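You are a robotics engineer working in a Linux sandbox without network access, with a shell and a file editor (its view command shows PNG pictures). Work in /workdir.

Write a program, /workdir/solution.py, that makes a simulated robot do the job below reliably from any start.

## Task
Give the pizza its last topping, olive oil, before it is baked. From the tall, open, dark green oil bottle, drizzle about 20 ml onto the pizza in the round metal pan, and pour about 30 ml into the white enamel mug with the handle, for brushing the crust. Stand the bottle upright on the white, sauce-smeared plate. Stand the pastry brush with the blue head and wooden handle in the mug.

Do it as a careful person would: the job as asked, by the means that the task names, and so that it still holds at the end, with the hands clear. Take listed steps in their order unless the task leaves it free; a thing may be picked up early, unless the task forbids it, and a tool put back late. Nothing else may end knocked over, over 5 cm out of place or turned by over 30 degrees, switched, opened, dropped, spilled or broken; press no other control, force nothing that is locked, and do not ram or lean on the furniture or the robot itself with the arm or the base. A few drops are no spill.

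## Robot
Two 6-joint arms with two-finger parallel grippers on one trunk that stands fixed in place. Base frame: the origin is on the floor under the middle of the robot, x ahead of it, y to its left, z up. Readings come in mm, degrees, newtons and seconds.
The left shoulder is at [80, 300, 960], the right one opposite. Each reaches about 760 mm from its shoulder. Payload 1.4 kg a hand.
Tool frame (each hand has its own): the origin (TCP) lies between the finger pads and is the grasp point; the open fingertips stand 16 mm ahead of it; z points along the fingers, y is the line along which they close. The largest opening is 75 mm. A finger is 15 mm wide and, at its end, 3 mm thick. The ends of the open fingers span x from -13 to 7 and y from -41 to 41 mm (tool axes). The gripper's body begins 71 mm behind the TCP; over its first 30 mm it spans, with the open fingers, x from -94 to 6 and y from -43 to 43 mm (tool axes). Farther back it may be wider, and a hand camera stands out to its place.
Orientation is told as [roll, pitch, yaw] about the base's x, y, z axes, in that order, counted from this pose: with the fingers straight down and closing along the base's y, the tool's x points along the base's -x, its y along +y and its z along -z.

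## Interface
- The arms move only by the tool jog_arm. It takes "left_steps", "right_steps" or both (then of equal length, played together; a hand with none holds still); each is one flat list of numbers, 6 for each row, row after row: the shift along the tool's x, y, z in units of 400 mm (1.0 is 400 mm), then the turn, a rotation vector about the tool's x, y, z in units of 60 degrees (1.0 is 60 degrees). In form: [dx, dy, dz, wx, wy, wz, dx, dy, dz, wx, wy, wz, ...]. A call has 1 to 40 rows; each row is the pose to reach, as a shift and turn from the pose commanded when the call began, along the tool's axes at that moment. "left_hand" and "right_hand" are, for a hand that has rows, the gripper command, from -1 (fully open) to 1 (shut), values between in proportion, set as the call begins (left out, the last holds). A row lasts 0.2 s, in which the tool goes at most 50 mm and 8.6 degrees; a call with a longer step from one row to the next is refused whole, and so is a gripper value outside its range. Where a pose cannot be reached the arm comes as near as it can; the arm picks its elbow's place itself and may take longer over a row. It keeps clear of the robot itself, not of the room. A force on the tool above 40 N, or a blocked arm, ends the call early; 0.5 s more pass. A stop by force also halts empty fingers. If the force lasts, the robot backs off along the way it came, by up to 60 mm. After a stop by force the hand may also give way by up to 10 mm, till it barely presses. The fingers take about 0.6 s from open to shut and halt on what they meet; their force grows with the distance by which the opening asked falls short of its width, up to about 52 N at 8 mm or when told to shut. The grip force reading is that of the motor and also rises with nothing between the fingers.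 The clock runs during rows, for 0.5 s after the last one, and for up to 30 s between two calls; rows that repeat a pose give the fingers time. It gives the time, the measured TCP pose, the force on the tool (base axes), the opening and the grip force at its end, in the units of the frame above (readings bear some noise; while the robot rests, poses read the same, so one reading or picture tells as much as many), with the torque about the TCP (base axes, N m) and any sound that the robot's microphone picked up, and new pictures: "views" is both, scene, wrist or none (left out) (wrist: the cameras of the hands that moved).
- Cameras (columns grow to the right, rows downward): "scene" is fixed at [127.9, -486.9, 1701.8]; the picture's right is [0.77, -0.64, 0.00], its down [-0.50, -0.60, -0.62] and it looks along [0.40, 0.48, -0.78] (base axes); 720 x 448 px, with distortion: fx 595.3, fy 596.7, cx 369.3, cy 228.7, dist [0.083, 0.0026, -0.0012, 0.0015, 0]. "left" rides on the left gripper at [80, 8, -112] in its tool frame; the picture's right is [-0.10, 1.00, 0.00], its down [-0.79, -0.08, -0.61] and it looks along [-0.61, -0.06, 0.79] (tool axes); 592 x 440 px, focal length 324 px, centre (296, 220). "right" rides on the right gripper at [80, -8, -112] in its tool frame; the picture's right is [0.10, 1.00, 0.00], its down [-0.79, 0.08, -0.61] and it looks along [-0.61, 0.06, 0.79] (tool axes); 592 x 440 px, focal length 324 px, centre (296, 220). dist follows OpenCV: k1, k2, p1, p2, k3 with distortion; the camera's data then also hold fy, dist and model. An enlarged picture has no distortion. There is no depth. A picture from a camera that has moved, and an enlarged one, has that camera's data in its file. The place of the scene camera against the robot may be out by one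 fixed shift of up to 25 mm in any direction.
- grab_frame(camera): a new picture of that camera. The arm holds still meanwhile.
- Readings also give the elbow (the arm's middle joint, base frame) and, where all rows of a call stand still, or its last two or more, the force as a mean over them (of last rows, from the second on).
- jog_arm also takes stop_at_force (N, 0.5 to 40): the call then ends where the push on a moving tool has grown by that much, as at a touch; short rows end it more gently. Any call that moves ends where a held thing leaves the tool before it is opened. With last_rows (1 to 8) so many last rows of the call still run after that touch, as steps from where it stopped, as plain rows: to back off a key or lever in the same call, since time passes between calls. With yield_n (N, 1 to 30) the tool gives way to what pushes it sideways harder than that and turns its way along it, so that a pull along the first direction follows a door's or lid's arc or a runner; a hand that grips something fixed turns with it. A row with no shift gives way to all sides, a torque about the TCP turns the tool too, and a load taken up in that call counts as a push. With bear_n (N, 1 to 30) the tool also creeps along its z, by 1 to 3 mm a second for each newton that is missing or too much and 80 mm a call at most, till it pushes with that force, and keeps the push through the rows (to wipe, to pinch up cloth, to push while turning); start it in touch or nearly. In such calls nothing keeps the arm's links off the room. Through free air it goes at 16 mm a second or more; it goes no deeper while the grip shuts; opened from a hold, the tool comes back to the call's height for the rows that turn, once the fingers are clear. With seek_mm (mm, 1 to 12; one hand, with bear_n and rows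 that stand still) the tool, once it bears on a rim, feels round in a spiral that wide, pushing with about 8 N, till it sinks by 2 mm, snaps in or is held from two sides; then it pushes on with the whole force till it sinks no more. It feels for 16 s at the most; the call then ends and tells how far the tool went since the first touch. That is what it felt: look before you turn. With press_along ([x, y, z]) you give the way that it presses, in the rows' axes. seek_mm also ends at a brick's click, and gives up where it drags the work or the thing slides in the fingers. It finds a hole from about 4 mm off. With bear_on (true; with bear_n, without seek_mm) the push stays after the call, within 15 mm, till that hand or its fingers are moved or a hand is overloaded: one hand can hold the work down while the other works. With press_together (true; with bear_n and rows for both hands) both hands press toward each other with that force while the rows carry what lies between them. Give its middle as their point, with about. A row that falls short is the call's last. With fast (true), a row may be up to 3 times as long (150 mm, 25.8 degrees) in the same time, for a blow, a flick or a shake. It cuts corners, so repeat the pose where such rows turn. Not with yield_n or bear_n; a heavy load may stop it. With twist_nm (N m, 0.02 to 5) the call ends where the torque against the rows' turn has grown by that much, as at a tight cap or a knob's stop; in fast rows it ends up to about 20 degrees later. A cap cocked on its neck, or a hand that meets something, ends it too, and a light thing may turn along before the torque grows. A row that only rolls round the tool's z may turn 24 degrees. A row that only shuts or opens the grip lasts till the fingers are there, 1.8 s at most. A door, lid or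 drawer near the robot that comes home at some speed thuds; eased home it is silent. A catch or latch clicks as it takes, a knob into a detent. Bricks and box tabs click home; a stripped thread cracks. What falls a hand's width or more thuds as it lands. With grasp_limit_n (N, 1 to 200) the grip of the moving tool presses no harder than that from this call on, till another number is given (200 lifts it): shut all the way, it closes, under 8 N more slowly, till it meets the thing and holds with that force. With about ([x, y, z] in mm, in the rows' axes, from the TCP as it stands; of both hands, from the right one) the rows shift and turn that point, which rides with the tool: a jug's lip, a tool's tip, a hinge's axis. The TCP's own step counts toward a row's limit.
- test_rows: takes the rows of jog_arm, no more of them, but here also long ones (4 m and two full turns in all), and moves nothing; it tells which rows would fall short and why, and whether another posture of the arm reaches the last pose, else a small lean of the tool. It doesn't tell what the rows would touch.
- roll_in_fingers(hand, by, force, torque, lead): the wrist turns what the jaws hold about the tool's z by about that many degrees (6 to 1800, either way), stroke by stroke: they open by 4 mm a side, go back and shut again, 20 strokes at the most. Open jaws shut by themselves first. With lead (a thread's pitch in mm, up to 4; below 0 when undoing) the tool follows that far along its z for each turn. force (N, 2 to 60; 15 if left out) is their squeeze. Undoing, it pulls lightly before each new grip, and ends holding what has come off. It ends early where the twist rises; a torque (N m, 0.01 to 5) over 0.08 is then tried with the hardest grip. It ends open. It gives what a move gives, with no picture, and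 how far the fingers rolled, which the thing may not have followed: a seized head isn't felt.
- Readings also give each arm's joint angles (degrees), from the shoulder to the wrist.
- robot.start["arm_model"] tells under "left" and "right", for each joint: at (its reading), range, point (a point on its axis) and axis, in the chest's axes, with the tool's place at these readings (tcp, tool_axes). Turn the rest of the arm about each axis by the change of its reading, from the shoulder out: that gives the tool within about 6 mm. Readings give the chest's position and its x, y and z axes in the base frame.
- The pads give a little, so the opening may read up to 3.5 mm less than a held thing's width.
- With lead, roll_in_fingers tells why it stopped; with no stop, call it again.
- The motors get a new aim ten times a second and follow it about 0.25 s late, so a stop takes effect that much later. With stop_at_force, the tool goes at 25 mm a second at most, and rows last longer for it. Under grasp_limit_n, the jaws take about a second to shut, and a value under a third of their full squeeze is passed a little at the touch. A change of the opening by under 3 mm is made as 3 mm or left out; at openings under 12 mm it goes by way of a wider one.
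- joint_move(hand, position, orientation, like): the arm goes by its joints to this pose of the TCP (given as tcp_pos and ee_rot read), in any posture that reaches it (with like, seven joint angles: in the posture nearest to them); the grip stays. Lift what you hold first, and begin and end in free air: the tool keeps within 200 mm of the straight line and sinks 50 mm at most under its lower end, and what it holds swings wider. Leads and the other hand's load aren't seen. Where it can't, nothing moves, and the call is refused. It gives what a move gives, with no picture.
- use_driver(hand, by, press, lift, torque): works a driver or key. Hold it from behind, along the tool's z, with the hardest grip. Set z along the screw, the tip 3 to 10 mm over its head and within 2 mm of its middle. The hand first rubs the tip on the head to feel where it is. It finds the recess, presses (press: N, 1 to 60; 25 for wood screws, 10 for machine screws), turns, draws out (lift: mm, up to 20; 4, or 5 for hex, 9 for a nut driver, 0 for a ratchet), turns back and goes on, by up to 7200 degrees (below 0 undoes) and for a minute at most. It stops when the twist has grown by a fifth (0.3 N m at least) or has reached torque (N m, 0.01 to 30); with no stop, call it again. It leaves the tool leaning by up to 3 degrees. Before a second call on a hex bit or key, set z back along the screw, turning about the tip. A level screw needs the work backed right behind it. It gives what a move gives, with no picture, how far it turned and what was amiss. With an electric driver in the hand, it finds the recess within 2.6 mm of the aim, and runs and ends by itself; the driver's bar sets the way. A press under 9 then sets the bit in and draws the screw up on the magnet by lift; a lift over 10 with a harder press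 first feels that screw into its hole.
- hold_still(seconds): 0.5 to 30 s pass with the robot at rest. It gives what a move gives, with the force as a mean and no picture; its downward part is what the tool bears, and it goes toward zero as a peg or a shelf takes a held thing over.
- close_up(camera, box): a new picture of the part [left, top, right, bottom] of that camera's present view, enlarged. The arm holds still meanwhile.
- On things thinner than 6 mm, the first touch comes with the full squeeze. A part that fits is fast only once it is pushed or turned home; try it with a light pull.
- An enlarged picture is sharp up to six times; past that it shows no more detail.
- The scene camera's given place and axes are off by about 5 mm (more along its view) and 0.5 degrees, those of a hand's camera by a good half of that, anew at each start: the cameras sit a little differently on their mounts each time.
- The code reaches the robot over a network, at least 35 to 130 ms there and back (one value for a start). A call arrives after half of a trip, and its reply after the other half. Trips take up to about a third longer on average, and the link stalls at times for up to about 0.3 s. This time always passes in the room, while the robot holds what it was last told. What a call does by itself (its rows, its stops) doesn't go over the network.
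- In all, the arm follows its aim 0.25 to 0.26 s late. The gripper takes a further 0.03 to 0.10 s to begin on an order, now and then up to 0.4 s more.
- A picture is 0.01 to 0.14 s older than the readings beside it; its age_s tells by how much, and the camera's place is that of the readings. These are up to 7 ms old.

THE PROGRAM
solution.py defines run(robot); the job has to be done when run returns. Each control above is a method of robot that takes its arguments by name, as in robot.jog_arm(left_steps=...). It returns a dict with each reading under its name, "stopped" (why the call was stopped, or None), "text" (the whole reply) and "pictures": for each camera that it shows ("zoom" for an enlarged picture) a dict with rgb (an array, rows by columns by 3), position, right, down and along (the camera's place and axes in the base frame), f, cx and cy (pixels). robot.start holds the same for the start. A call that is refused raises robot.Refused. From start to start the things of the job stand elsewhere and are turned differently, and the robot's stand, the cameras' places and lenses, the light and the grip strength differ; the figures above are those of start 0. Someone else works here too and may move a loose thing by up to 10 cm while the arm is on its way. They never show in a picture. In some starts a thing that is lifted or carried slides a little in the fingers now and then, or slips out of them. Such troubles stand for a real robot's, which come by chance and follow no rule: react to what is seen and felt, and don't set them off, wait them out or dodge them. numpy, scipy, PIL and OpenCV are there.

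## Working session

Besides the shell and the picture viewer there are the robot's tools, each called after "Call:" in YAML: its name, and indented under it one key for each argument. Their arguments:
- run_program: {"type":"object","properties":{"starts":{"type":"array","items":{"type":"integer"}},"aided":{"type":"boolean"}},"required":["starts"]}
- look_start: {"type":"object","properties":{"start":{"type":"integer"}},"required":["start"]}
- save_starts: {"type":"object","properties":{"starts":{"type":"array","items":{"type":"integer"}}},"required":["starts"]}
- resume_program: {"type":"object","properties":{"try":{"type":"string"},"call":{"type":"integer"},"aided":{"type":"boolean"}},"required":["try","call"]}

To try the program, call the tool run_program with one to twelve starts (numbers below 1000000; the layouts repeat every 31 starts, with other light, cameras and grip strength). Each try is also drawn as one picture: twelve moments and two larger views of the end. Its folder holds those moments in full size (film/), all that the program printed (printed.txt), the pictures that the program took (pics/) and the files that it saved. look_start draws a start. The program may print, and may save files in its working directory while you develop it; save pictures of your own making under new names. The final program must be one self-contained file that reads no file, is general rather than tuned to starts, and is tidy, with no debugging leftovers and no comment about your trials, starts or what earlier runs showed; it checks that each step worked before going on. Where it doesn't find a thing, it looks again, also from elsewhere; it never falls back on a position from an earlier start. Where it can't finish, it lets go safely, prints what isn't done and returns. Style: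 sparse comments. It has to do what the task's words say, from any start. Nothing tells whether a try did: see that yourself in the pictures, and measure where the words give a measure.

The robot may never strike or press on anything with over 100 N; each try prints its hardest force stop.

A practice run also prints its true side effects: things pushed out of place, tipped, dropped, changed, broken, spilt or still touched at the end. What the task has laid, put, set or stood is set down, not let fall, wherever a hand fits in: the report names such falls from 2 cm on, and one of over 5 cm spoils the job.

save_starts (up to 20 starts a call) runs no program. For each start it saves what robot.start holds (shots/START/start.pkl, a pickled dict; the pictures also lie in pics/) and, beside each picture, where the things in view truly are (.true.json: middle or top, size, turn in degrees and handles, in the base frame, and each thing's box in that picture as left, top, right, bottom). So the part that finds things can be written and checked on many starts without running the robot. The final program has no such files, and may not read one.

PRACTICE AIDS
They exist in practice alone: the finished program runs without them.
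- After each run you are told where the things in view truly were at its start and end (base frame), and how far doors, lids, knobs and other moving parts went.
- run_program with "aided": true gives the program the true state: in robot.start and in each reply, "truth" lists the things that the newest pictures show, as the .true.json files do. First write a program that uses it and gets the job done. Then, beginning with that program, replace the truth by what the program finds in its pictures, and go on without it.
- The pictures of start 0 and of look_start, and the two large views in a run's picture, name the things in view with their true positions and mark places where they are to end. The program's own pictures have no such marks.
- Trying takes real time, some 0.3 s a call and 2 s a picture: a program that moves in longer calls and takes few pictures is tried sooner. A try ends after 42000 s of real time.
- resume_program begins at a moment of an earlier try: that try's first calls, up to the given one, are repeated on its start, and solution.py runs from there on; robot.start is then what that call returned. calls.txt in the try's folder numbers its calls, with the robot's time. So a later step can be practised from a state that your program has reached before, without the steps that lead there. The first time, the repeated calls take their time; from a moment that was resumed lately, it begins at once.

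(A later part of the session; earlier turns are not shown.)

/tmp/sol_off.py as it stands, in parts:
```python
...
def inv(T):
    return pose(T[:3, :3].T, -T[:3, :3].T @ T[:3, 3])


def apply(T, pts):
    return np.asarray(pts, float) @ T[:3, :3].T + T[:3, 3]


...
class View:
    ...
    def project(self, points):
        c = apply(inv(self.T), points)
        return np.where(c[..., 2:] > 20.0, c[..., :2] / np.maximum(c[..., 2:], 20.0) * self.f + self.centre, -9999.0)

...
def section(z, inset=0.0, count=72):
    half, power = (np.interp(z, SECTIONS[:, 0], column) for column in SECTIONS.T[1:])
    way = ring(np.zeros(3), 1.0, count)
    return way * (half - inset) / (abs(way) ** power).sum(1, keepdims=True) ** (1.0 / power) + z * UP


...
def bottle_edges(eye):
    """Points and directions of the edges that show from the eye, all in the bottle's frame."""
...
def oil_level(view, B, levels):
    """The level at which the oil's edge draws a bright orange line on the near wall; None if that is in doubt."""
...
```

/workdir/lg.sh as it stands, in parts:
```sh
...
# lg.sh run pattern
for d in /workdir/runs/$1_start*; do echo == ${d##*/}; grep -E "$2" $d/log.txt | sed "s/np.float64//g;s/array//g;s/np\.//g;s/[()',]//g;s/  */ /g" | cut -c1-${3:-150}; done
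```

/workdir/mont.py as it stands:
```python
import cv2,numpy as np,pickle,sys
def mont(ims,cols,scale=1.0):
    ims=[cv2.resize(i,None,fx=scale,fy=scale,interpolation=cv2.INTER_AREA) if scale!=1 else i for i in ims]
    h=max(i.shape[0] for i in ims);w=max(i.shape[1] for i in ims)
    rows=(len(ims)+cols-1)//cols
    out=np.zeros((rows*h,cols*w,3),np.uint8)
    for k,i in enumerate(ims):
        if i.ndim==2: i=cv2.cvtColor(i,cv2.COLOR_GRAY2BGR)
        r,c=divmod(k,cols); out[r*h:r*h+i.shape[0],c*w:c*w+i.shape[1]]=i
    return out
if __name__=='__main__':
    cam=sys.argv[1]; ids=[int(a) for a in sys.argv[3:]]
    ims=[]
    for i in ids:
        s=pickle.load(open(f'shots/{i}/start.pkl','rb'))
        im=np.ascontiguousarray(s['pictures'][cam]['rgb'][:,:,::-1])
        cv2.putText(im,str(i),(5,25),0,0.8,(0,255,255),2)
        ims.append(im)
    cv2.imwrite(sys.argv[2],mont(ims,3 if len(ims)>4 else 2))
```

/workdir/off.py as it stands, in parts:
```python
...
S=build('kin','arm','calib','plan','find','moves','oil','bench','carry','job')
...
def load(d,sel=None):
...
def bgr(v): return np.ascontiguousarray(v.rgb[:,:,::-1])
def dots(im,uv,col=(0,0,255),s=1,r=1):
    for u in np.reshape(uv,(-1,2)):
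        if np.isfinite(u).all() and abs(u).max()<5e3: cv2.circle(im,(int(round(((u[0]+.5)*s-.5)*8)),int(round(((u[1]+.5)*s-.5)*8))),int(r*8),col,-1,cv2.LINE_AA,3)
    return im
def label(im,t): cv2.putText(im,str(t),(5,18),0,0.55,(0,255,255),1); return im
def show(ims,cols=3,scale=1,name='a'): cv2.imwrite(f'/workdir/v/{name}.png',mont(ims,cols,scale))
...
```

```bash
cd /workdir && grep -E "STROKE|measure" runs/014_start5/log.txt | sed "s/np.float64//g;s/array//g;s/[()',]//g;s/  */ /g;s/cpu.*//" | cut -c1-130; grep -n "set_down" runs/014_start5/log.txt | head -3 | cut -c1-200;  awk '/^set_down/{f=1} f' runs/014_start5/log.txt | grep -E "find_brush|pick|shift|open|RAISED" | sed "s/np.float64//g;s/array//g;s/[()',]//g;s/  */ /g;s/cpu.*//" | cut -c1-110 | head -50
```

```text
measure V 366.7 {pan: [] dtype=float64 mug: [] dtype=float64} bias 0.00 [ 0. 0. 135.] 142.8 n26 c66 
STROKE pan extra 3.06 late 1.29 after 0.97 skew 0 [-25.3 -8.2 160.8] [ -0.4 -0.6 -17.6] 183.6
measure V 359.4 {pan: [7.3] mug: [] dtype=float64} bias 0.00 [ 5.6 0. 139.3] 200.8 n31 c82 
STROKE pan extra 2.99 late 0.45 after 0.56 skew 0 [-48.8 -16.4 160.1] [ -2. -0.5 -18. ] 223.5
measure V 355.4 {pan: [7.3 4. ] mug: [] dtype=float64} bias 0.17 [ 5.6 0. 139.3] 240.1 n34 c93 
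STROKE pan extra 3.33 late 1.03 after 0.48 skew 0 [-21.6 -9.9 160.4] [ -2.4 0.8 -13.4] 263.4
measure V 342.1 {pan: [ 7.3 4. 13.3] mug: [] dtype=float64} bias -0.02 [ 5.6 0. 139.3] 280.5 n37 c104 
STROKE mug extra 3.59 late 0.33 after 0.07 skew 15 [ -0. 1. 160.1] [-0.6 -1. -4.5] 299.6
measure V 328.9 {pan: [ 7.3 4. 13.3] mug: [13.1]} bias 0.06 [ 1.9 0. 137. ] 313.4 n40 c115 
STROKE mug extra 3.23 late 0.36 after 0.07 skew 15 [ -0.4 0. 159.9] [-0.4 -0.6 -6.4] 332.8
measure V 321.6 {pan: [ 7.3 4. 13.3] mug: [13.1 7.4]} bias 0.13 [ 1.9 0. 137. ] 346.5 n43 c126 
STROKE mug extra 3.36 late 0.40 after -0.09 skew 15 [ 0.4 -0.1 160.1] [-0.9 -0.9 -5.6] 365.8
measure V 313.1 {pan: [ 7.3 4. 13.3] mug: [13.1 7.4 8.4]} bias 0.18 [ 1.9 0. 137. ] 379.6 n46 c137 
91:set_down ('bottle', array([ 740. , -334. ,  754. ,  177.6]), [([744.0, -324.0, 890.0], -179.0, 0)]) n48 c154 cpu0.1
172:set_down ('brush', array([ 587.8,  254. ,  750.9, -103. ]), [([581.0, 261.0, 746.0], -101.0, 0)]) n61 c233 cpu0.1
find_brush [ 596.8 327.8 750.9 -132. ] 0.92 n51 c162 
find_brush [ 597.1 328.1 750.9 -132. ] 0.89 n52 c167 
open left 456.4 44.0 [1. 0.2 2.3] n52 c168 
open left 462.5 0.0 [ -2.9 -1.6 -14.8] n52 c172 
open left 464.5 44.0 [ -3.7 -1.7 -13.1] n52 c173 
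open left 468.4 75.0 [ 3.3 -1.7 3.3] n52 c175 
find_brush [ 603.9 320.6 750.9 -131.8] 0.88 n53 c177 
pick left brush False 75.0 n53 c177 
shift brush True n53 c177 
find_brush [ 604.9 321.7 750.9 -131.8] 0.92 n54 c179 
find_brush [ 605.5 321.7 750.9 -131.8] 0.9 n55 c184 
open left 483.9 44.0 [-0.1 -0.1 0.4] n55 c185 
open left 490.2 0.0 [ -5.4 -1. -15.1] n55 c189 
open left 491.8 44.2 [ -6.3 -0.3 -13. ] n55 c190 
open left 495.8 75.0 [ 0.8 -0.4 2.3] n55 c192 
find_brush [ 610.8 315.5 750.9 -131. ] 0.88 n56 c194 
pick left brush False 75.0 n56 c194 
shift brush True n56 c194 
find_brush [ 615.1 314.8 750.9 -131.2] 0.92 n57 c196 
find_brush [ 615.2 315.2 750.9 -131.2] 0.89 n58 c200 
open left 510.5 44.0 [ 1.6 -0.1 2.1] n58 c201 
open left 516.8 5.0 [ -6.8 0.4 -25.9] n58 c205 
open left 518.4 43.7 [ -7.1 1.1 -13.2] n58 c206 
open left 522.4 75.0 [ 4.3 -0.9 4. ] n58 c208 
find_brush [ 617.8 314. 750.9 -133. ] 0.88 n59 c210 
pick left brush False 75.0 n59 c210 
shift brush True n59 c210 
find_brush [ 622.9 313.4 750.9 -133.2] 0.92 n60 c212 
find_brush [ 623.9 314. 750.9 -133.2] 0.9 n61 c217 
open left 539.3 44.0 [-0.9 1.3 -0.2] n61 c218 
open left 545.4 20.4 [ -0.5 0.7 -10.3] n61 c222 
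pick left brush True 20.4 n61 c222 
open left 562.2 44.5 [-1.4 0.1 -2.8] n61 c231 
open left 566.2 75.0 [ 0.8 -2. 1. ] n61 c233 
shift brush True n61 c233 
find_brush [ 587.3 249.3 750.9 -101.5] 0.86 n62 c236 
find_brush [ 586.1 248. 750.9 -101.8] 0.83 n63 c238 
open left 580.4 44.0 [ 2.2 -0.7 3.5] n63 c239 
open left 586.7 5.9 [-14.6 -1.1 -21.8] n63 c243 
open left 588.3 43.7 [-14.6 -0.7 -13.7] n63 c244 
open left 592.2 75.0 [0.6 1.1 1.1] n63 c246 
find_brush [ 593. 251.9 750.9 -103. ] 0.89 n64 c248 
pick left brush False 75.0 n64 c248 
find_brush [ 596.4 254.5 750.9 -103. ] 0.87 n65 c250 
find_brush [ 597.5 256.9 750.9 -102.5] 0.86 n66 c256 
open left 615.6 44.0 [ 1. -0.4 2.4] n66 c257 
open left 621.7 0.0 [ -4.1 -0.5 -10.5] n66 c261 
open left 623.5 44.2 [-10.5 0.9 -13. ] n66 c262 
open left 627.5 75.0 [ 1.9 0.7 -0.8] n66 c264 
find_brush [632.3 245.8 750.9 -95.8] 0.89 n67 c266 
```

```bash
cd /workdir && cat > t35.py <<'E'
from off import *
ims=[]
for d in sys.argv[1:]:
    d,*sel=d.split(':'); rec,A,V=load('runs/'+d)
    G=[(n,k) for t,n,k in rec['notes'] if t=='gauge']
    for i in [int(x) for x in sel]:
        n,k=G[i]; v=V[n-1]; C=k['C']@k['labels']; im=bgr(v)
        P,_=S.bottle_edges(S.apply(S.inv(C),v.T[:3,3])); dots(im,v.project(S.apply(C,P)),r=1.1)
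        l=S.oil_level(v,C,np.arange(60,215,.2))
        if l: dots(im,v.project(S.apply(C,S.section(l,3,24))),(255,255,0),r=1.2)
        ims.append(label(im,'%s %d %s'%(d,i,l and round(l,1))))
show(ims,3,1)
E
python t35.py 014_start24:0:1:2 014_start26:0:5:6
```

```text
(no output)
```

View /workdir/v/a.png

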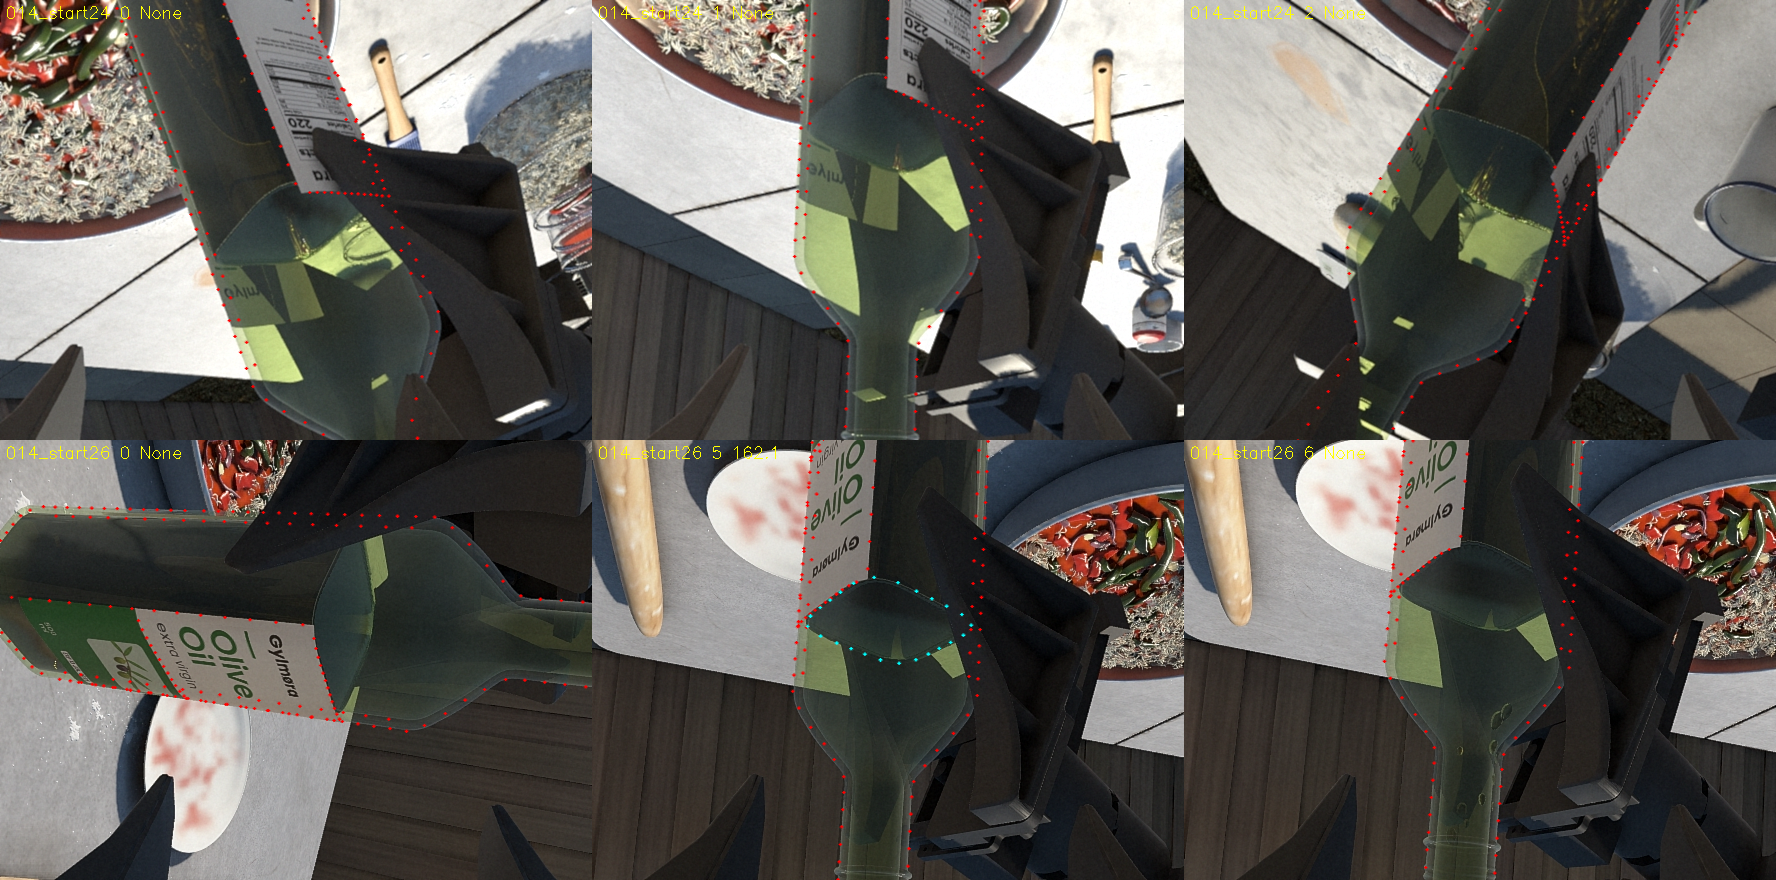

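```bash
cd /workdir; ls; wc -l src/*.py; cat dv.sh lg.sh ed.py
```

```text
ba.py
dev.py
dv.sh
ed.py
lg.sh
lst.py
mk.sh
mm.py
mont.py
off.py
pics
runs
shots
solution.py
src
src_bak1
start0
t0.py
t1.py
t10.py
t11.py
t12.py
t13.py
t14.py
t15.py
t16.py
t17.py
t18.py
t19.py
t2.py
t20.py
t21.py
t22.py
t23.py
t24.py
t25.py
t26.py
t27.py
t28.py
t29.py
t3.py
t30.py
t31.py
t32.py
t33.py
t34.py
t35.py
t36.py
t37.py
t38.py
t39.py
t4.py
t40.py
t41.py
t42.py
t5.py
t6.py
t7.py
t8.py
t9.py
v
   209 src/arm.py
   180 src/bench.py
   131 src/calib.py
   173 src/carry.py
    37 src/dbg.py
   315 src/find.py
   250 src/job.py
   151 src/kin.py
   199 src/moves.py
    88 src/oil.py
    81 src/plan.py
    32 src/x1.py
    33 src/x2.py
    35 src/x3.py
    48 src/x4.py
    74 src/x5.py
    19 src/x6.py
    23 src/x7.py
    64 src/x8.py
     1 src/x9.py
    40 src/xarm.py
    36 src/xlib.py
    20 src/xplan.py
  2239 total
#!/bin/bash
./mk.sh kin.py arm.py calib.py plan.py find.py moves.py oil.py bench.py carry.py job.py "$@"
#!/bin/bash
# lg.sh run pattern
for d in /workdir/runs/$1_start*; do echo == ${d##*/}; grep -E "$2" $d/log.txt | sed "s/np.float64//g;s/array//g;s/np\.//g;s/[()',]//g;s/  */ /g" | cut -c1-${3:-150}; done
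def sub(f,*pairs):
    f='/workdir/src/'+f+'.py'; s=open(f).read()
    for a,b in pairs:
        assert s.count(a)==1,(f,a,s.count(a))
        s=s.replace(a,b)
    open(f,'w').write(s)
def cut(f,a,b,new):
    f='/workdir/src/'+f+'.py'; s=open(f).read(); i=s.index(a); j=s.index(b,i) if b else len(s)
    open(f,'w').write(s[:i]+new+s[j:])
```

```bash
cd /workdir/src; cat kin.py arm.py
```

```text
import contextlib
import functools
import itertools
import math

import cv2
import numpy as np
from scipy.spatial.transform import Rotation

UP = np.array([0.0, 0.0, 1.0])
SIDE = {"left": -1.0, "right": 1.0}
LIMITS = np.array([[-146, 171], [-86, 116], [19, 173], [-87, 87], [6, 174], [-117, 117]], float)
UPPER, FORE, WRIST = 264.0, (245.0, 60.0), 74.0
HAND = np.array([44.0, 0.0, 166.3])
FLANGE = np.array([[0.0, 0.0, 1.0], [0.0, 1.0, 0.0], [-1.0, 0.0, 0.0]])
DOWN = np.diag([-1.0, 1.0, -1.0])


def rx(deg):
    c, s = math.cos(math.radians(deg)), math.sin(math.radians(deg))
    return np.array([[1, 0, 0], [0, c, -s], [0, s, c]])


def ry(deg):
    c, s = math.cos(math.radians(deg)), math.sin(math.radians(deg))
    return np.array([[c, 0, s], [0, 1, 0], [-s, 0, c]])


def rz(deg):
    c, s = math.cos(math.radians(deg)), math.sin(math.radians(deg))
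    return np.array([[c, -s, 0], [s, c, 0], [0, 0, 1]])


def pose(R, p):
    T = np.eye(4)
    T[:3, :3], T[:3, 3] = R, p
    return T


def inv(T):
    return pose(T[:3, :3].T, -T[:3, :3].T @ T[:3, 3])


def apply(T, pts):
    return np.asarray(pts, float) @ T[:3, :3].T + T[:3, 3]


def shifted(by):
    return pose(np.eye(3), by)


def rotvec(R):
    return Rotation.from_matrix(R).as_rotvec(degrees=True)


def turned(vec):
    return cv2.Rodrigues(np.radians(np.asarray(vec, float)))[0]


def angle(A, B):
    return math.degrees(math.acos(min(1.0, max(-1.0, ((A[:3, :3] * B[:3, :3]).sum() - 1.0) / 2.0))))


def unit(v):
    return v / (np.linalg.norm(v, axis=-1, keepdims=True) + 1e-12)


def between(a, b, step):
    count = int(abs(b - a).max() / step) + 1
    return a + np.outer(np.arange(1, count + 1) / count, b - a)


def heading_of(v):
    return math.degrees(math.atan2(v[1], v[0]))


def shoulder_of(hand):
    return np.array([60.0, -300.0 * SIDE[hand], 960.0])


def chain(hand, q):
    """The tool's pose and the points shoulder, elbow, wrist, wrist's middle."""
    s = SIDE[hand]
    R = rz(s * q[0])
    shoulder = shoulder_of(hand) + 20.0 * R[:, 0]
    elbow = shoulder + UPPER * (R @ ry(q[1]))[:, 2]
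    wrist = elbow + R @ ry(q[1] + q[2] - 90) @ [FORE[0], 0.0, FORE[1]]
    R = R @ ry(q[1] + q[2] - 90 + q[3])
    middle = wrist + WRIST * R[:, 0]
    R = R @ rz(s * (90 - q[4])) @ rx(s * q[5]) @ FLANGE
    return pose(R, middle + R @ HAND), np.array([shoulder, elbow, wrist, middle])


def fk(hand, q):
    return chain(hand, q)[0]


def ik(hand, T):
    """Joint angles for a tool pose, and the mm by which the arm could stretch farther."""
    s = SIDE[hand]
    R = T[:3, :3]
    w = T[:3, 3] - R @ HAND - shoulder_of(hand)
    yaw = heading_of(w)
    z = rz(-yaw) @ R[:, 2]
    pitch = math.atan2(-z[2], z[0])
    if pitch < -math.pi / 2:
        pitch += 2 * math.pi
    swing = math.degrees(math.asin(min(1.0, max(-1.0, z[1]))))
    r = math.hypot(w[0], w[1]) - 20.0 - WRIST * math.cos(pitch)
    h = w[2] + WRIST * math.sin(pitch)
    fore = math.hypot(*FORE)
    d = min(max(math.hypot(r, h), 30.0), UPPER + fore - 0.01)
    lean = math.degrees(math.atan2(r, h) - math.acos((UPPER**2 + d * d - fore**2) / (2 * UPPER * d)))
    inner = math.degrees(math.acos((UPPER**2 + fore**2 - d * d) / (2 * UPPER * fore)))
    bend = 180.0 - inner + math.degrees(math.atan2(FORE[1], FORE[0]))
    pitch = math.degrees(pitch)
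    M = (rz(yaw) @ ry(pitch) @ rz(swing)).T @ R @ FLANGE.T
    roll = math.degrees(math.atan2(M[2, 1], M[1, 1]))
    q = np.array([s * yaw, lean, bend, pitch - (lean + bend - 90), 90 - s * swing, s * roll])
    return q, UPPER + fore - math.hypot(r, h)


def spare(q):
    return min((q - LIMITS[:, 0]).min(), (LIMITS[:, 1] - q).min())


def balls(hand, q, gap=75.0):
    """Spheres (x, y, z, r) that cover the arm; the first six are the fingers."""
    T, (shoulder, elbow, wrist, middle) = chain(hand, q)
    g, side = gap / 2, -8.0 * SIDE[hand]
    tool = np.array([[-3, g + 2, 8, 9], [-3, -g - 2, 8, 9], [-12, g + 8, -22, 17], [-12, -g - 8, -22, 17],
                     [-20, g + 14, -56, 26], [-20, -g - 14, -56, 26], [-72, g + 14, -76, 22], [-72, -g - 14, -76, 22],
                     [-70, 20, -94, 26], [-70, -20, -94, 26], [-18, 20, -94, 26], [-18, -20, -94, 26],
                     [-44, 0, -130, 40], [-44, 0, -170, 42], [30, side, -120, 14], [55, side, -117, 14],
                     [86, side, -120, 24]], float)
    up = np.cross(middle - wrist, rz(SIDE[hand] * q[0])[:, 1]) / WRIST
    links = [[*(middle + 50 * up), 42], [*(wrist + 40 * up + 0.5 * (middle - wrist)), 40], [*wrist, 48]]
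    links += [[*(elbow + k * (wrist - elbow)), 52] for k in (0.75, 0.5, 0.25, 0.0)]
    links += [[*(shoulder + k * (elbow - shoulder)), 45] for k in (0.25, 0.5, 0.75)]
    return np.vstack([np.c_[apply(T, tool[:, :3]), tool[:, 3]], links])


def levers(hand, q, point):
    """How far the point (base frame) rises for a turn of each joint, in m per radian."""
    s = SIDE[hand]
    T, (shoulder, elbow, wrist, middle) = chain(hand, q)
    across = rz(s * q[0])[:, 1]
    up = np.cross(middle - wrist, across) / WRIST
    axes = np.array([s * UP, across, across, across, -s * up, s * T[:3, 2]])
    on = np.array([shoulder, shoulder, elbow, wrist, middle, middle])
    return np.cross(axes, point - on)[:, 2] / 1000.0


FRICTION = np.array([0.15, 0.55, 0.5, 0.45, 0.4, 0.3])
STIFFNESS = np.array([80.0, 80.0, 80.0, 13.0, 14.0, 14.0])
FLEX = np.array([0.0, 0.09, 0.06, 0.5, 0.5, 0.5])
EMPTY, NOTHING = 5.0, np.zeros((0, 4))
FOCAL, WIDTH, HEIGHT = 324.4, 592, 440
FINGERS = np.array([[45, 340], [190, 160], [228, 160], [228, 300], [365, 300], [365, 160], [400, 160],
                    [560, 320], [592, 440], [0, 440]], float)


class Failure(Exception):
    pass


def sample(image, uv):
    flat = uv.reshape(-1, 1, 2).astype(np.float32)
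    parts = [cv2.remap(image, flat[i:i + 30000], None, cv2.INTER_LINEAR) for i in range(0, len(flat), 30000)]
    return np.concatenate(parts).reshape(uv.shape[:-1] + image.shape[2:])


class View:
    """A hand camera's picture with its corrected pose T."""

    def __init__(self, arm, picture):
        self.arm, self.q = arm, arm.read.copy()
        self.rgb, self.f = np.asarray(picture["rgb"]), float(picture["f"])
        self.centre = np.array([picture["cx"], picture["cy"]], float) - 0.5
        u, _, v = np.linalg.svd(np.array([picture["right"], picture["down"], picture["along"]], float).T)
        self.told = pose(u @ v, picture["position"])
        self.T = arm.camera(self.q, self.told, arm.error)
        self.log = np.log(self.rgb.astype(np.float32) + 12.0)
        self.fields, self.free = {}, np.zeros(self.rgb.shape[:2], np.float32)
        self.free[3:-3, 3:-3] = 1.0
        outline = (FINGERS - [WIDTH / 2, HEIGHT / 2]) * self.f / FOCAL + self.centre
        cv2.fillPoly(self.free, [outline.astype(np.int32)], 0.0)

    def project(self, points):
        c = apply(inv(self.T), points)
        return np.where(c[..., 2:] > 20.0, c[..., :2] / np.maximum(c[..., 2:], 20.0) * self.f + self.centre, -9999.0)

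    def hide(self, spheres, depth):
        """Leave out what spheres nearer than this depth cover."""
        for uv, z, r in zip(self.project(spheres[:, :3]), apply(inv(self.T), spheres[:, :3])[:, 2], spheres[:, 3]):
            if 60.0 < z < depth and abs(uv).max() < 5000.0:
                cv2.circle(self.free, (int(uv[0]), int(uv[1])), int(r * self.f / z), 0.0, -1)


class Arm:
    """Moves one soft arm along true joint angles, making up for offsets, friction and load."""

    def __init__(self, robot, hand):
        self.robot, self.hand = robot, hand
        self.take(robot.start)
        self.sent, self.ordered = self.told, self.read.copy()
        # Six joint offsets, the camera's turn and shift on its mount, the shift of the arm's base.
        self.error = np.zeros(15)
        self.weight, self.centre, self.held = 0.0, np.zeros(3), NOTHING
        self.lead, self.trim = np.zeros(6), np.zeros(6)
        self.aim = self.joints()
        self.mount = inv(self.told) @ View(self, robot.start["pictures"][hand]).told

    def take(self, reply):
        get = lambda name: np.array(reply[f"{self.hand}_{name}"], float)
        self.told = pose(Rotation.from_euler("xyz", get("ee_rot"), degrees=True).as_matrix() @ DOWN, get("tcp_pos"))
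        self.read, self.gap, self.clock = np.delete(get("joint angles"), 2), float(get("finger_gap")), reply["clock"]

    def hold(self, inside, shape, weight, centre):
        self.weight, self.centre = weight, apply(inside, centre * UP)
        self.held = np.c_[apply(inside, shape[:, :3]), shape[:, 3]]

    def unload(self):
        self.weight, self.held = 0.0, NOTHING

    def weigh(self):
        """Take the load from how far the joints sag."""
        give = levers(self.hand, self.aim, apply(fk(self.hand, self.aim), self.centre)) / STIFFNESS
        self.weight = max(0.0, float(np.radians(self.ordered - self.lead - self.read) @ give / (give @ give)))
        self.trim = np.zeros(6)

    def burden(self, q):
        """Torques with which the load pulls at the joints."""
        if not self.weight:
            return np.zeros(6)
        return -self.weight * levers(self.hand, q, apply(fk(self.hand, q), self.centre))

    def offsets(self, q, error):
        own = -9.0 * levers(self.hand, q, apply(fk(self.hand, q), [-44.0, 0.0, -120.0]))
        return error[:6] + FLEX * own

    def correction(self, q, error):
        return shifted(error[12:]) @ fk(self.hand, q + self.offsets(q, error)) @ inv(fk(self.hand, q))

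    def camera(self, q, told, error):
        return self.correction(q, error) @ told @ pose(turned(error[6:9]), error[9:12])

    def joints(self):
        return self.read + self.offsets(self.read, self.error)

    def tool(self):
        return self.correction(self.read, self.error) @ self.told

    def pose_at(self, q):
        return shifted(self.error[12:]) @ fk(self.hand, q)

    def motors(self, q):
        return q - self.offsets(q, self.error) - np.degrees(self.burden(q) / STIFFNESS)

    def solve(self, T):
        """True joint angles for a tool pose, and the degrees that the motors have to spare."""
        q, stretch = ik(self.hand, shifted(-self.error[12:]) @ T)
        room = min(spare(q - self.error[:6]), 0.6 * stretch)
        return q, min(room, spare(self.motors(q))) if room > -9.0 else room

    def spheres(self, q, gap=None):
        own = balls(self.hand, q, self.gap if gap is None else gap)
        both = np.vstack([np.c_[apply(fk(self.hand, q), self.held[:, :3]), self.held[:, 3]], own]) if len(self.held) else own
        return both + [*self.error[12:], 0.0]

    def ghost(self, q):
        """The arm where it is told to be; by that the robot judges whether its arms would meet."""
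        return balls(self.hand, self.motors(q), self.gap)

    def send(self, orders, **options):
        poses = [fk(self.hand, np.clip(q, LIMITS[:, 0], LIMITS[:, 1])) for q in orders]
        steps = []
        for T in poses:
            D = inv(self.sent) @ T
            steps += [*(D[:3, 3] / 400.0), *(rotvec(D[:3, :3]) / 60.0)]
        reply = self.robot.jog_arm(**{f"{self.hand}_steps": [float(v) for v in steps]}, **options)
        self.take(reply)
        self.sent, self.ordered = poses[-1], orders[-1]
        if reply["stopped"] or "out of reach" in reply["text"]:
            self.anchor()
            raise Failure(f"the {self.hand} arm was halted: {reply['stopped'] or 'a pose is out of reach'}")
        if len(self.held) and self.gap < EMPTY:
            raise Failure(f"the {self.hand} hand has lost what it held")

    def anchor(self):
        """Make the commanded pose known again after a stop."""
        self.aim, self.lead, self.trim = self.joints(), np.zeros(6), np.zeros(6)
        self.weight *= self.gap > EMPTY
        self.sent, self.ordered = self.told, self.read
        q = np.clip(self.motors(self.aim), LIMITS[:, 0], LIMITS[:, 1])
        T = fk(self.hand, q)
        angles = Rotation.from_matrix(T[:3, :3] @ DOWN).as_euler("xyz", degrees=True)
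        with contextlib.suppress(self.robot.Refused):
            self.take(self.robot.joint_move(hand=self.hand, position=T[:3, 3].tolist(), orientation=angles.tolist(),
                                            like=np.insert(q, 2, 0.0).tolist()))
            self.sent, self.ordered = T, q

    def follow(self, path, speed=1.0, ease=3, rest=0):
        """Go through the joint waypoints; at speed 1 a row is 30 mm or 5 degrees."""
        dense = np.array([self.aim] + [q for a, b in zip([self.aim, *path], path) for q in between(a, b, 2.0)])
        poses = [fk(self.hand, q) for q in dense]
        cost = [max(np.linalg.norm(b[:3, 3] - a[:3, 3]) / 30.0, angle(a, b) / 5.0) for a, b in zip(poses, poses[1:])]
        time = np.r_[0.0, np.cumsum(np.maximum(cost, abs(np.diff(dense, axis=0)).max(1) / 7.0 + 1e-9))] / speed
        stops = np.linspace(0.0, time[-1], int(time[-1]) + 2)[1:]
        self.play(np.array([np.interp(stops, time, column) for column in dense.T]).T, ease, rest)

    def play(self, rows, ease=2, rest=0):
        """Go through joint angles that lie a row apart, smoothed over ease rows."""
        for part in np.array_split(rows, len(rows) // (40 - ease - rest) + 1):
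            orders = [self.ordered] * (ease - 1)
            for q in part:
                self.lead = np.clip(self.lead + 3.0 * (q - self.aim), -FRICTION, FRICTION)
                self.trim = self.trim * math.exp(-abs(q - self.aim).max() / 40.0)
                self.aim = q
                orders.append(self.motors(q) + self.lead + self.trim)
            orders += [orders[-1]] * (ease - 1 + rest)
            self.send([np.mean(orders[i:i + ease], axis=0) for i in range(len(orders) - ease + 1)])

    def line(self, start, end):
        """Joint waypoints on a straight line between two tool poses, or None."""
        turn = rotvec(start[:3, :3].T @ end[:3, :3])
        count = int(max(np.linalg.norm(end[:3, 3] - start[:3, 3]) / 20.0, np.linalg.norm(turn) / 8.0)) + 1
        path = [self.solve(pose(start[:3, :3] @ turned(turn * t), start[:3, 3] * (1 - t) + end[:3, 3] * t))
                for t in np.arange(1, count + 1) / count]
        return [q for q, _ in path] if min(room for _, room in path) > -9.0 else None

    def glide(self, T, **options):
        path = self.line(self.pose_at(self.aim), T)
        if path is None:
            raise Failure(f"the {self.hand} arm cannot reach {T[:3, 3].round()}")
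        self.follow(path, **options)

    def miss(self):
        return self.pose_at(self.aim)[:3, 3] - self.tool()[:3, 3]

    def settle(self, within=1.5, tries=4):
        for _ in range(tries):
            off = self.aim - self.joints()
            if np.linalg.norm(self.miss()) < within and abs(off).max() < within / 2.0:
                break
            self.trim = np.clip(self.trim + 0.9 * off * (abs(off) > 0.08), -4.0, 4.0)
            self.follow([self.aim], ease=2)

    def open(self, width, rows=4, **options):
        self.send([self.ordered] * rows, **{f"{self.hand}_hand": 1.0 - 2.0 * width / 75.0}, **options)

    def look(self, point=None, zoom=1.0):
        if zoom <= 1.0:
            return View(self, self.robot.grab_frame(camera=self.hand)["pictures"][self.hand])
        c = apply(inv(self.camera(self.read, self.told @ self.mount, self.error)), point)
        size = np.array([WIDTH, HEIGHT])
        half = np.round(size / 2.0 / zoom)
        middle = np.clip(np.round(c[:2] / c[2] * FOCAL + size / 2.0), half, size - half)
        box = [int(v) for v in (*(middle - half), *(middle + half))]
        return View(self, self.robot.close_up(camera=self.hand, box=box)["pictures"]["zoom"])
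```

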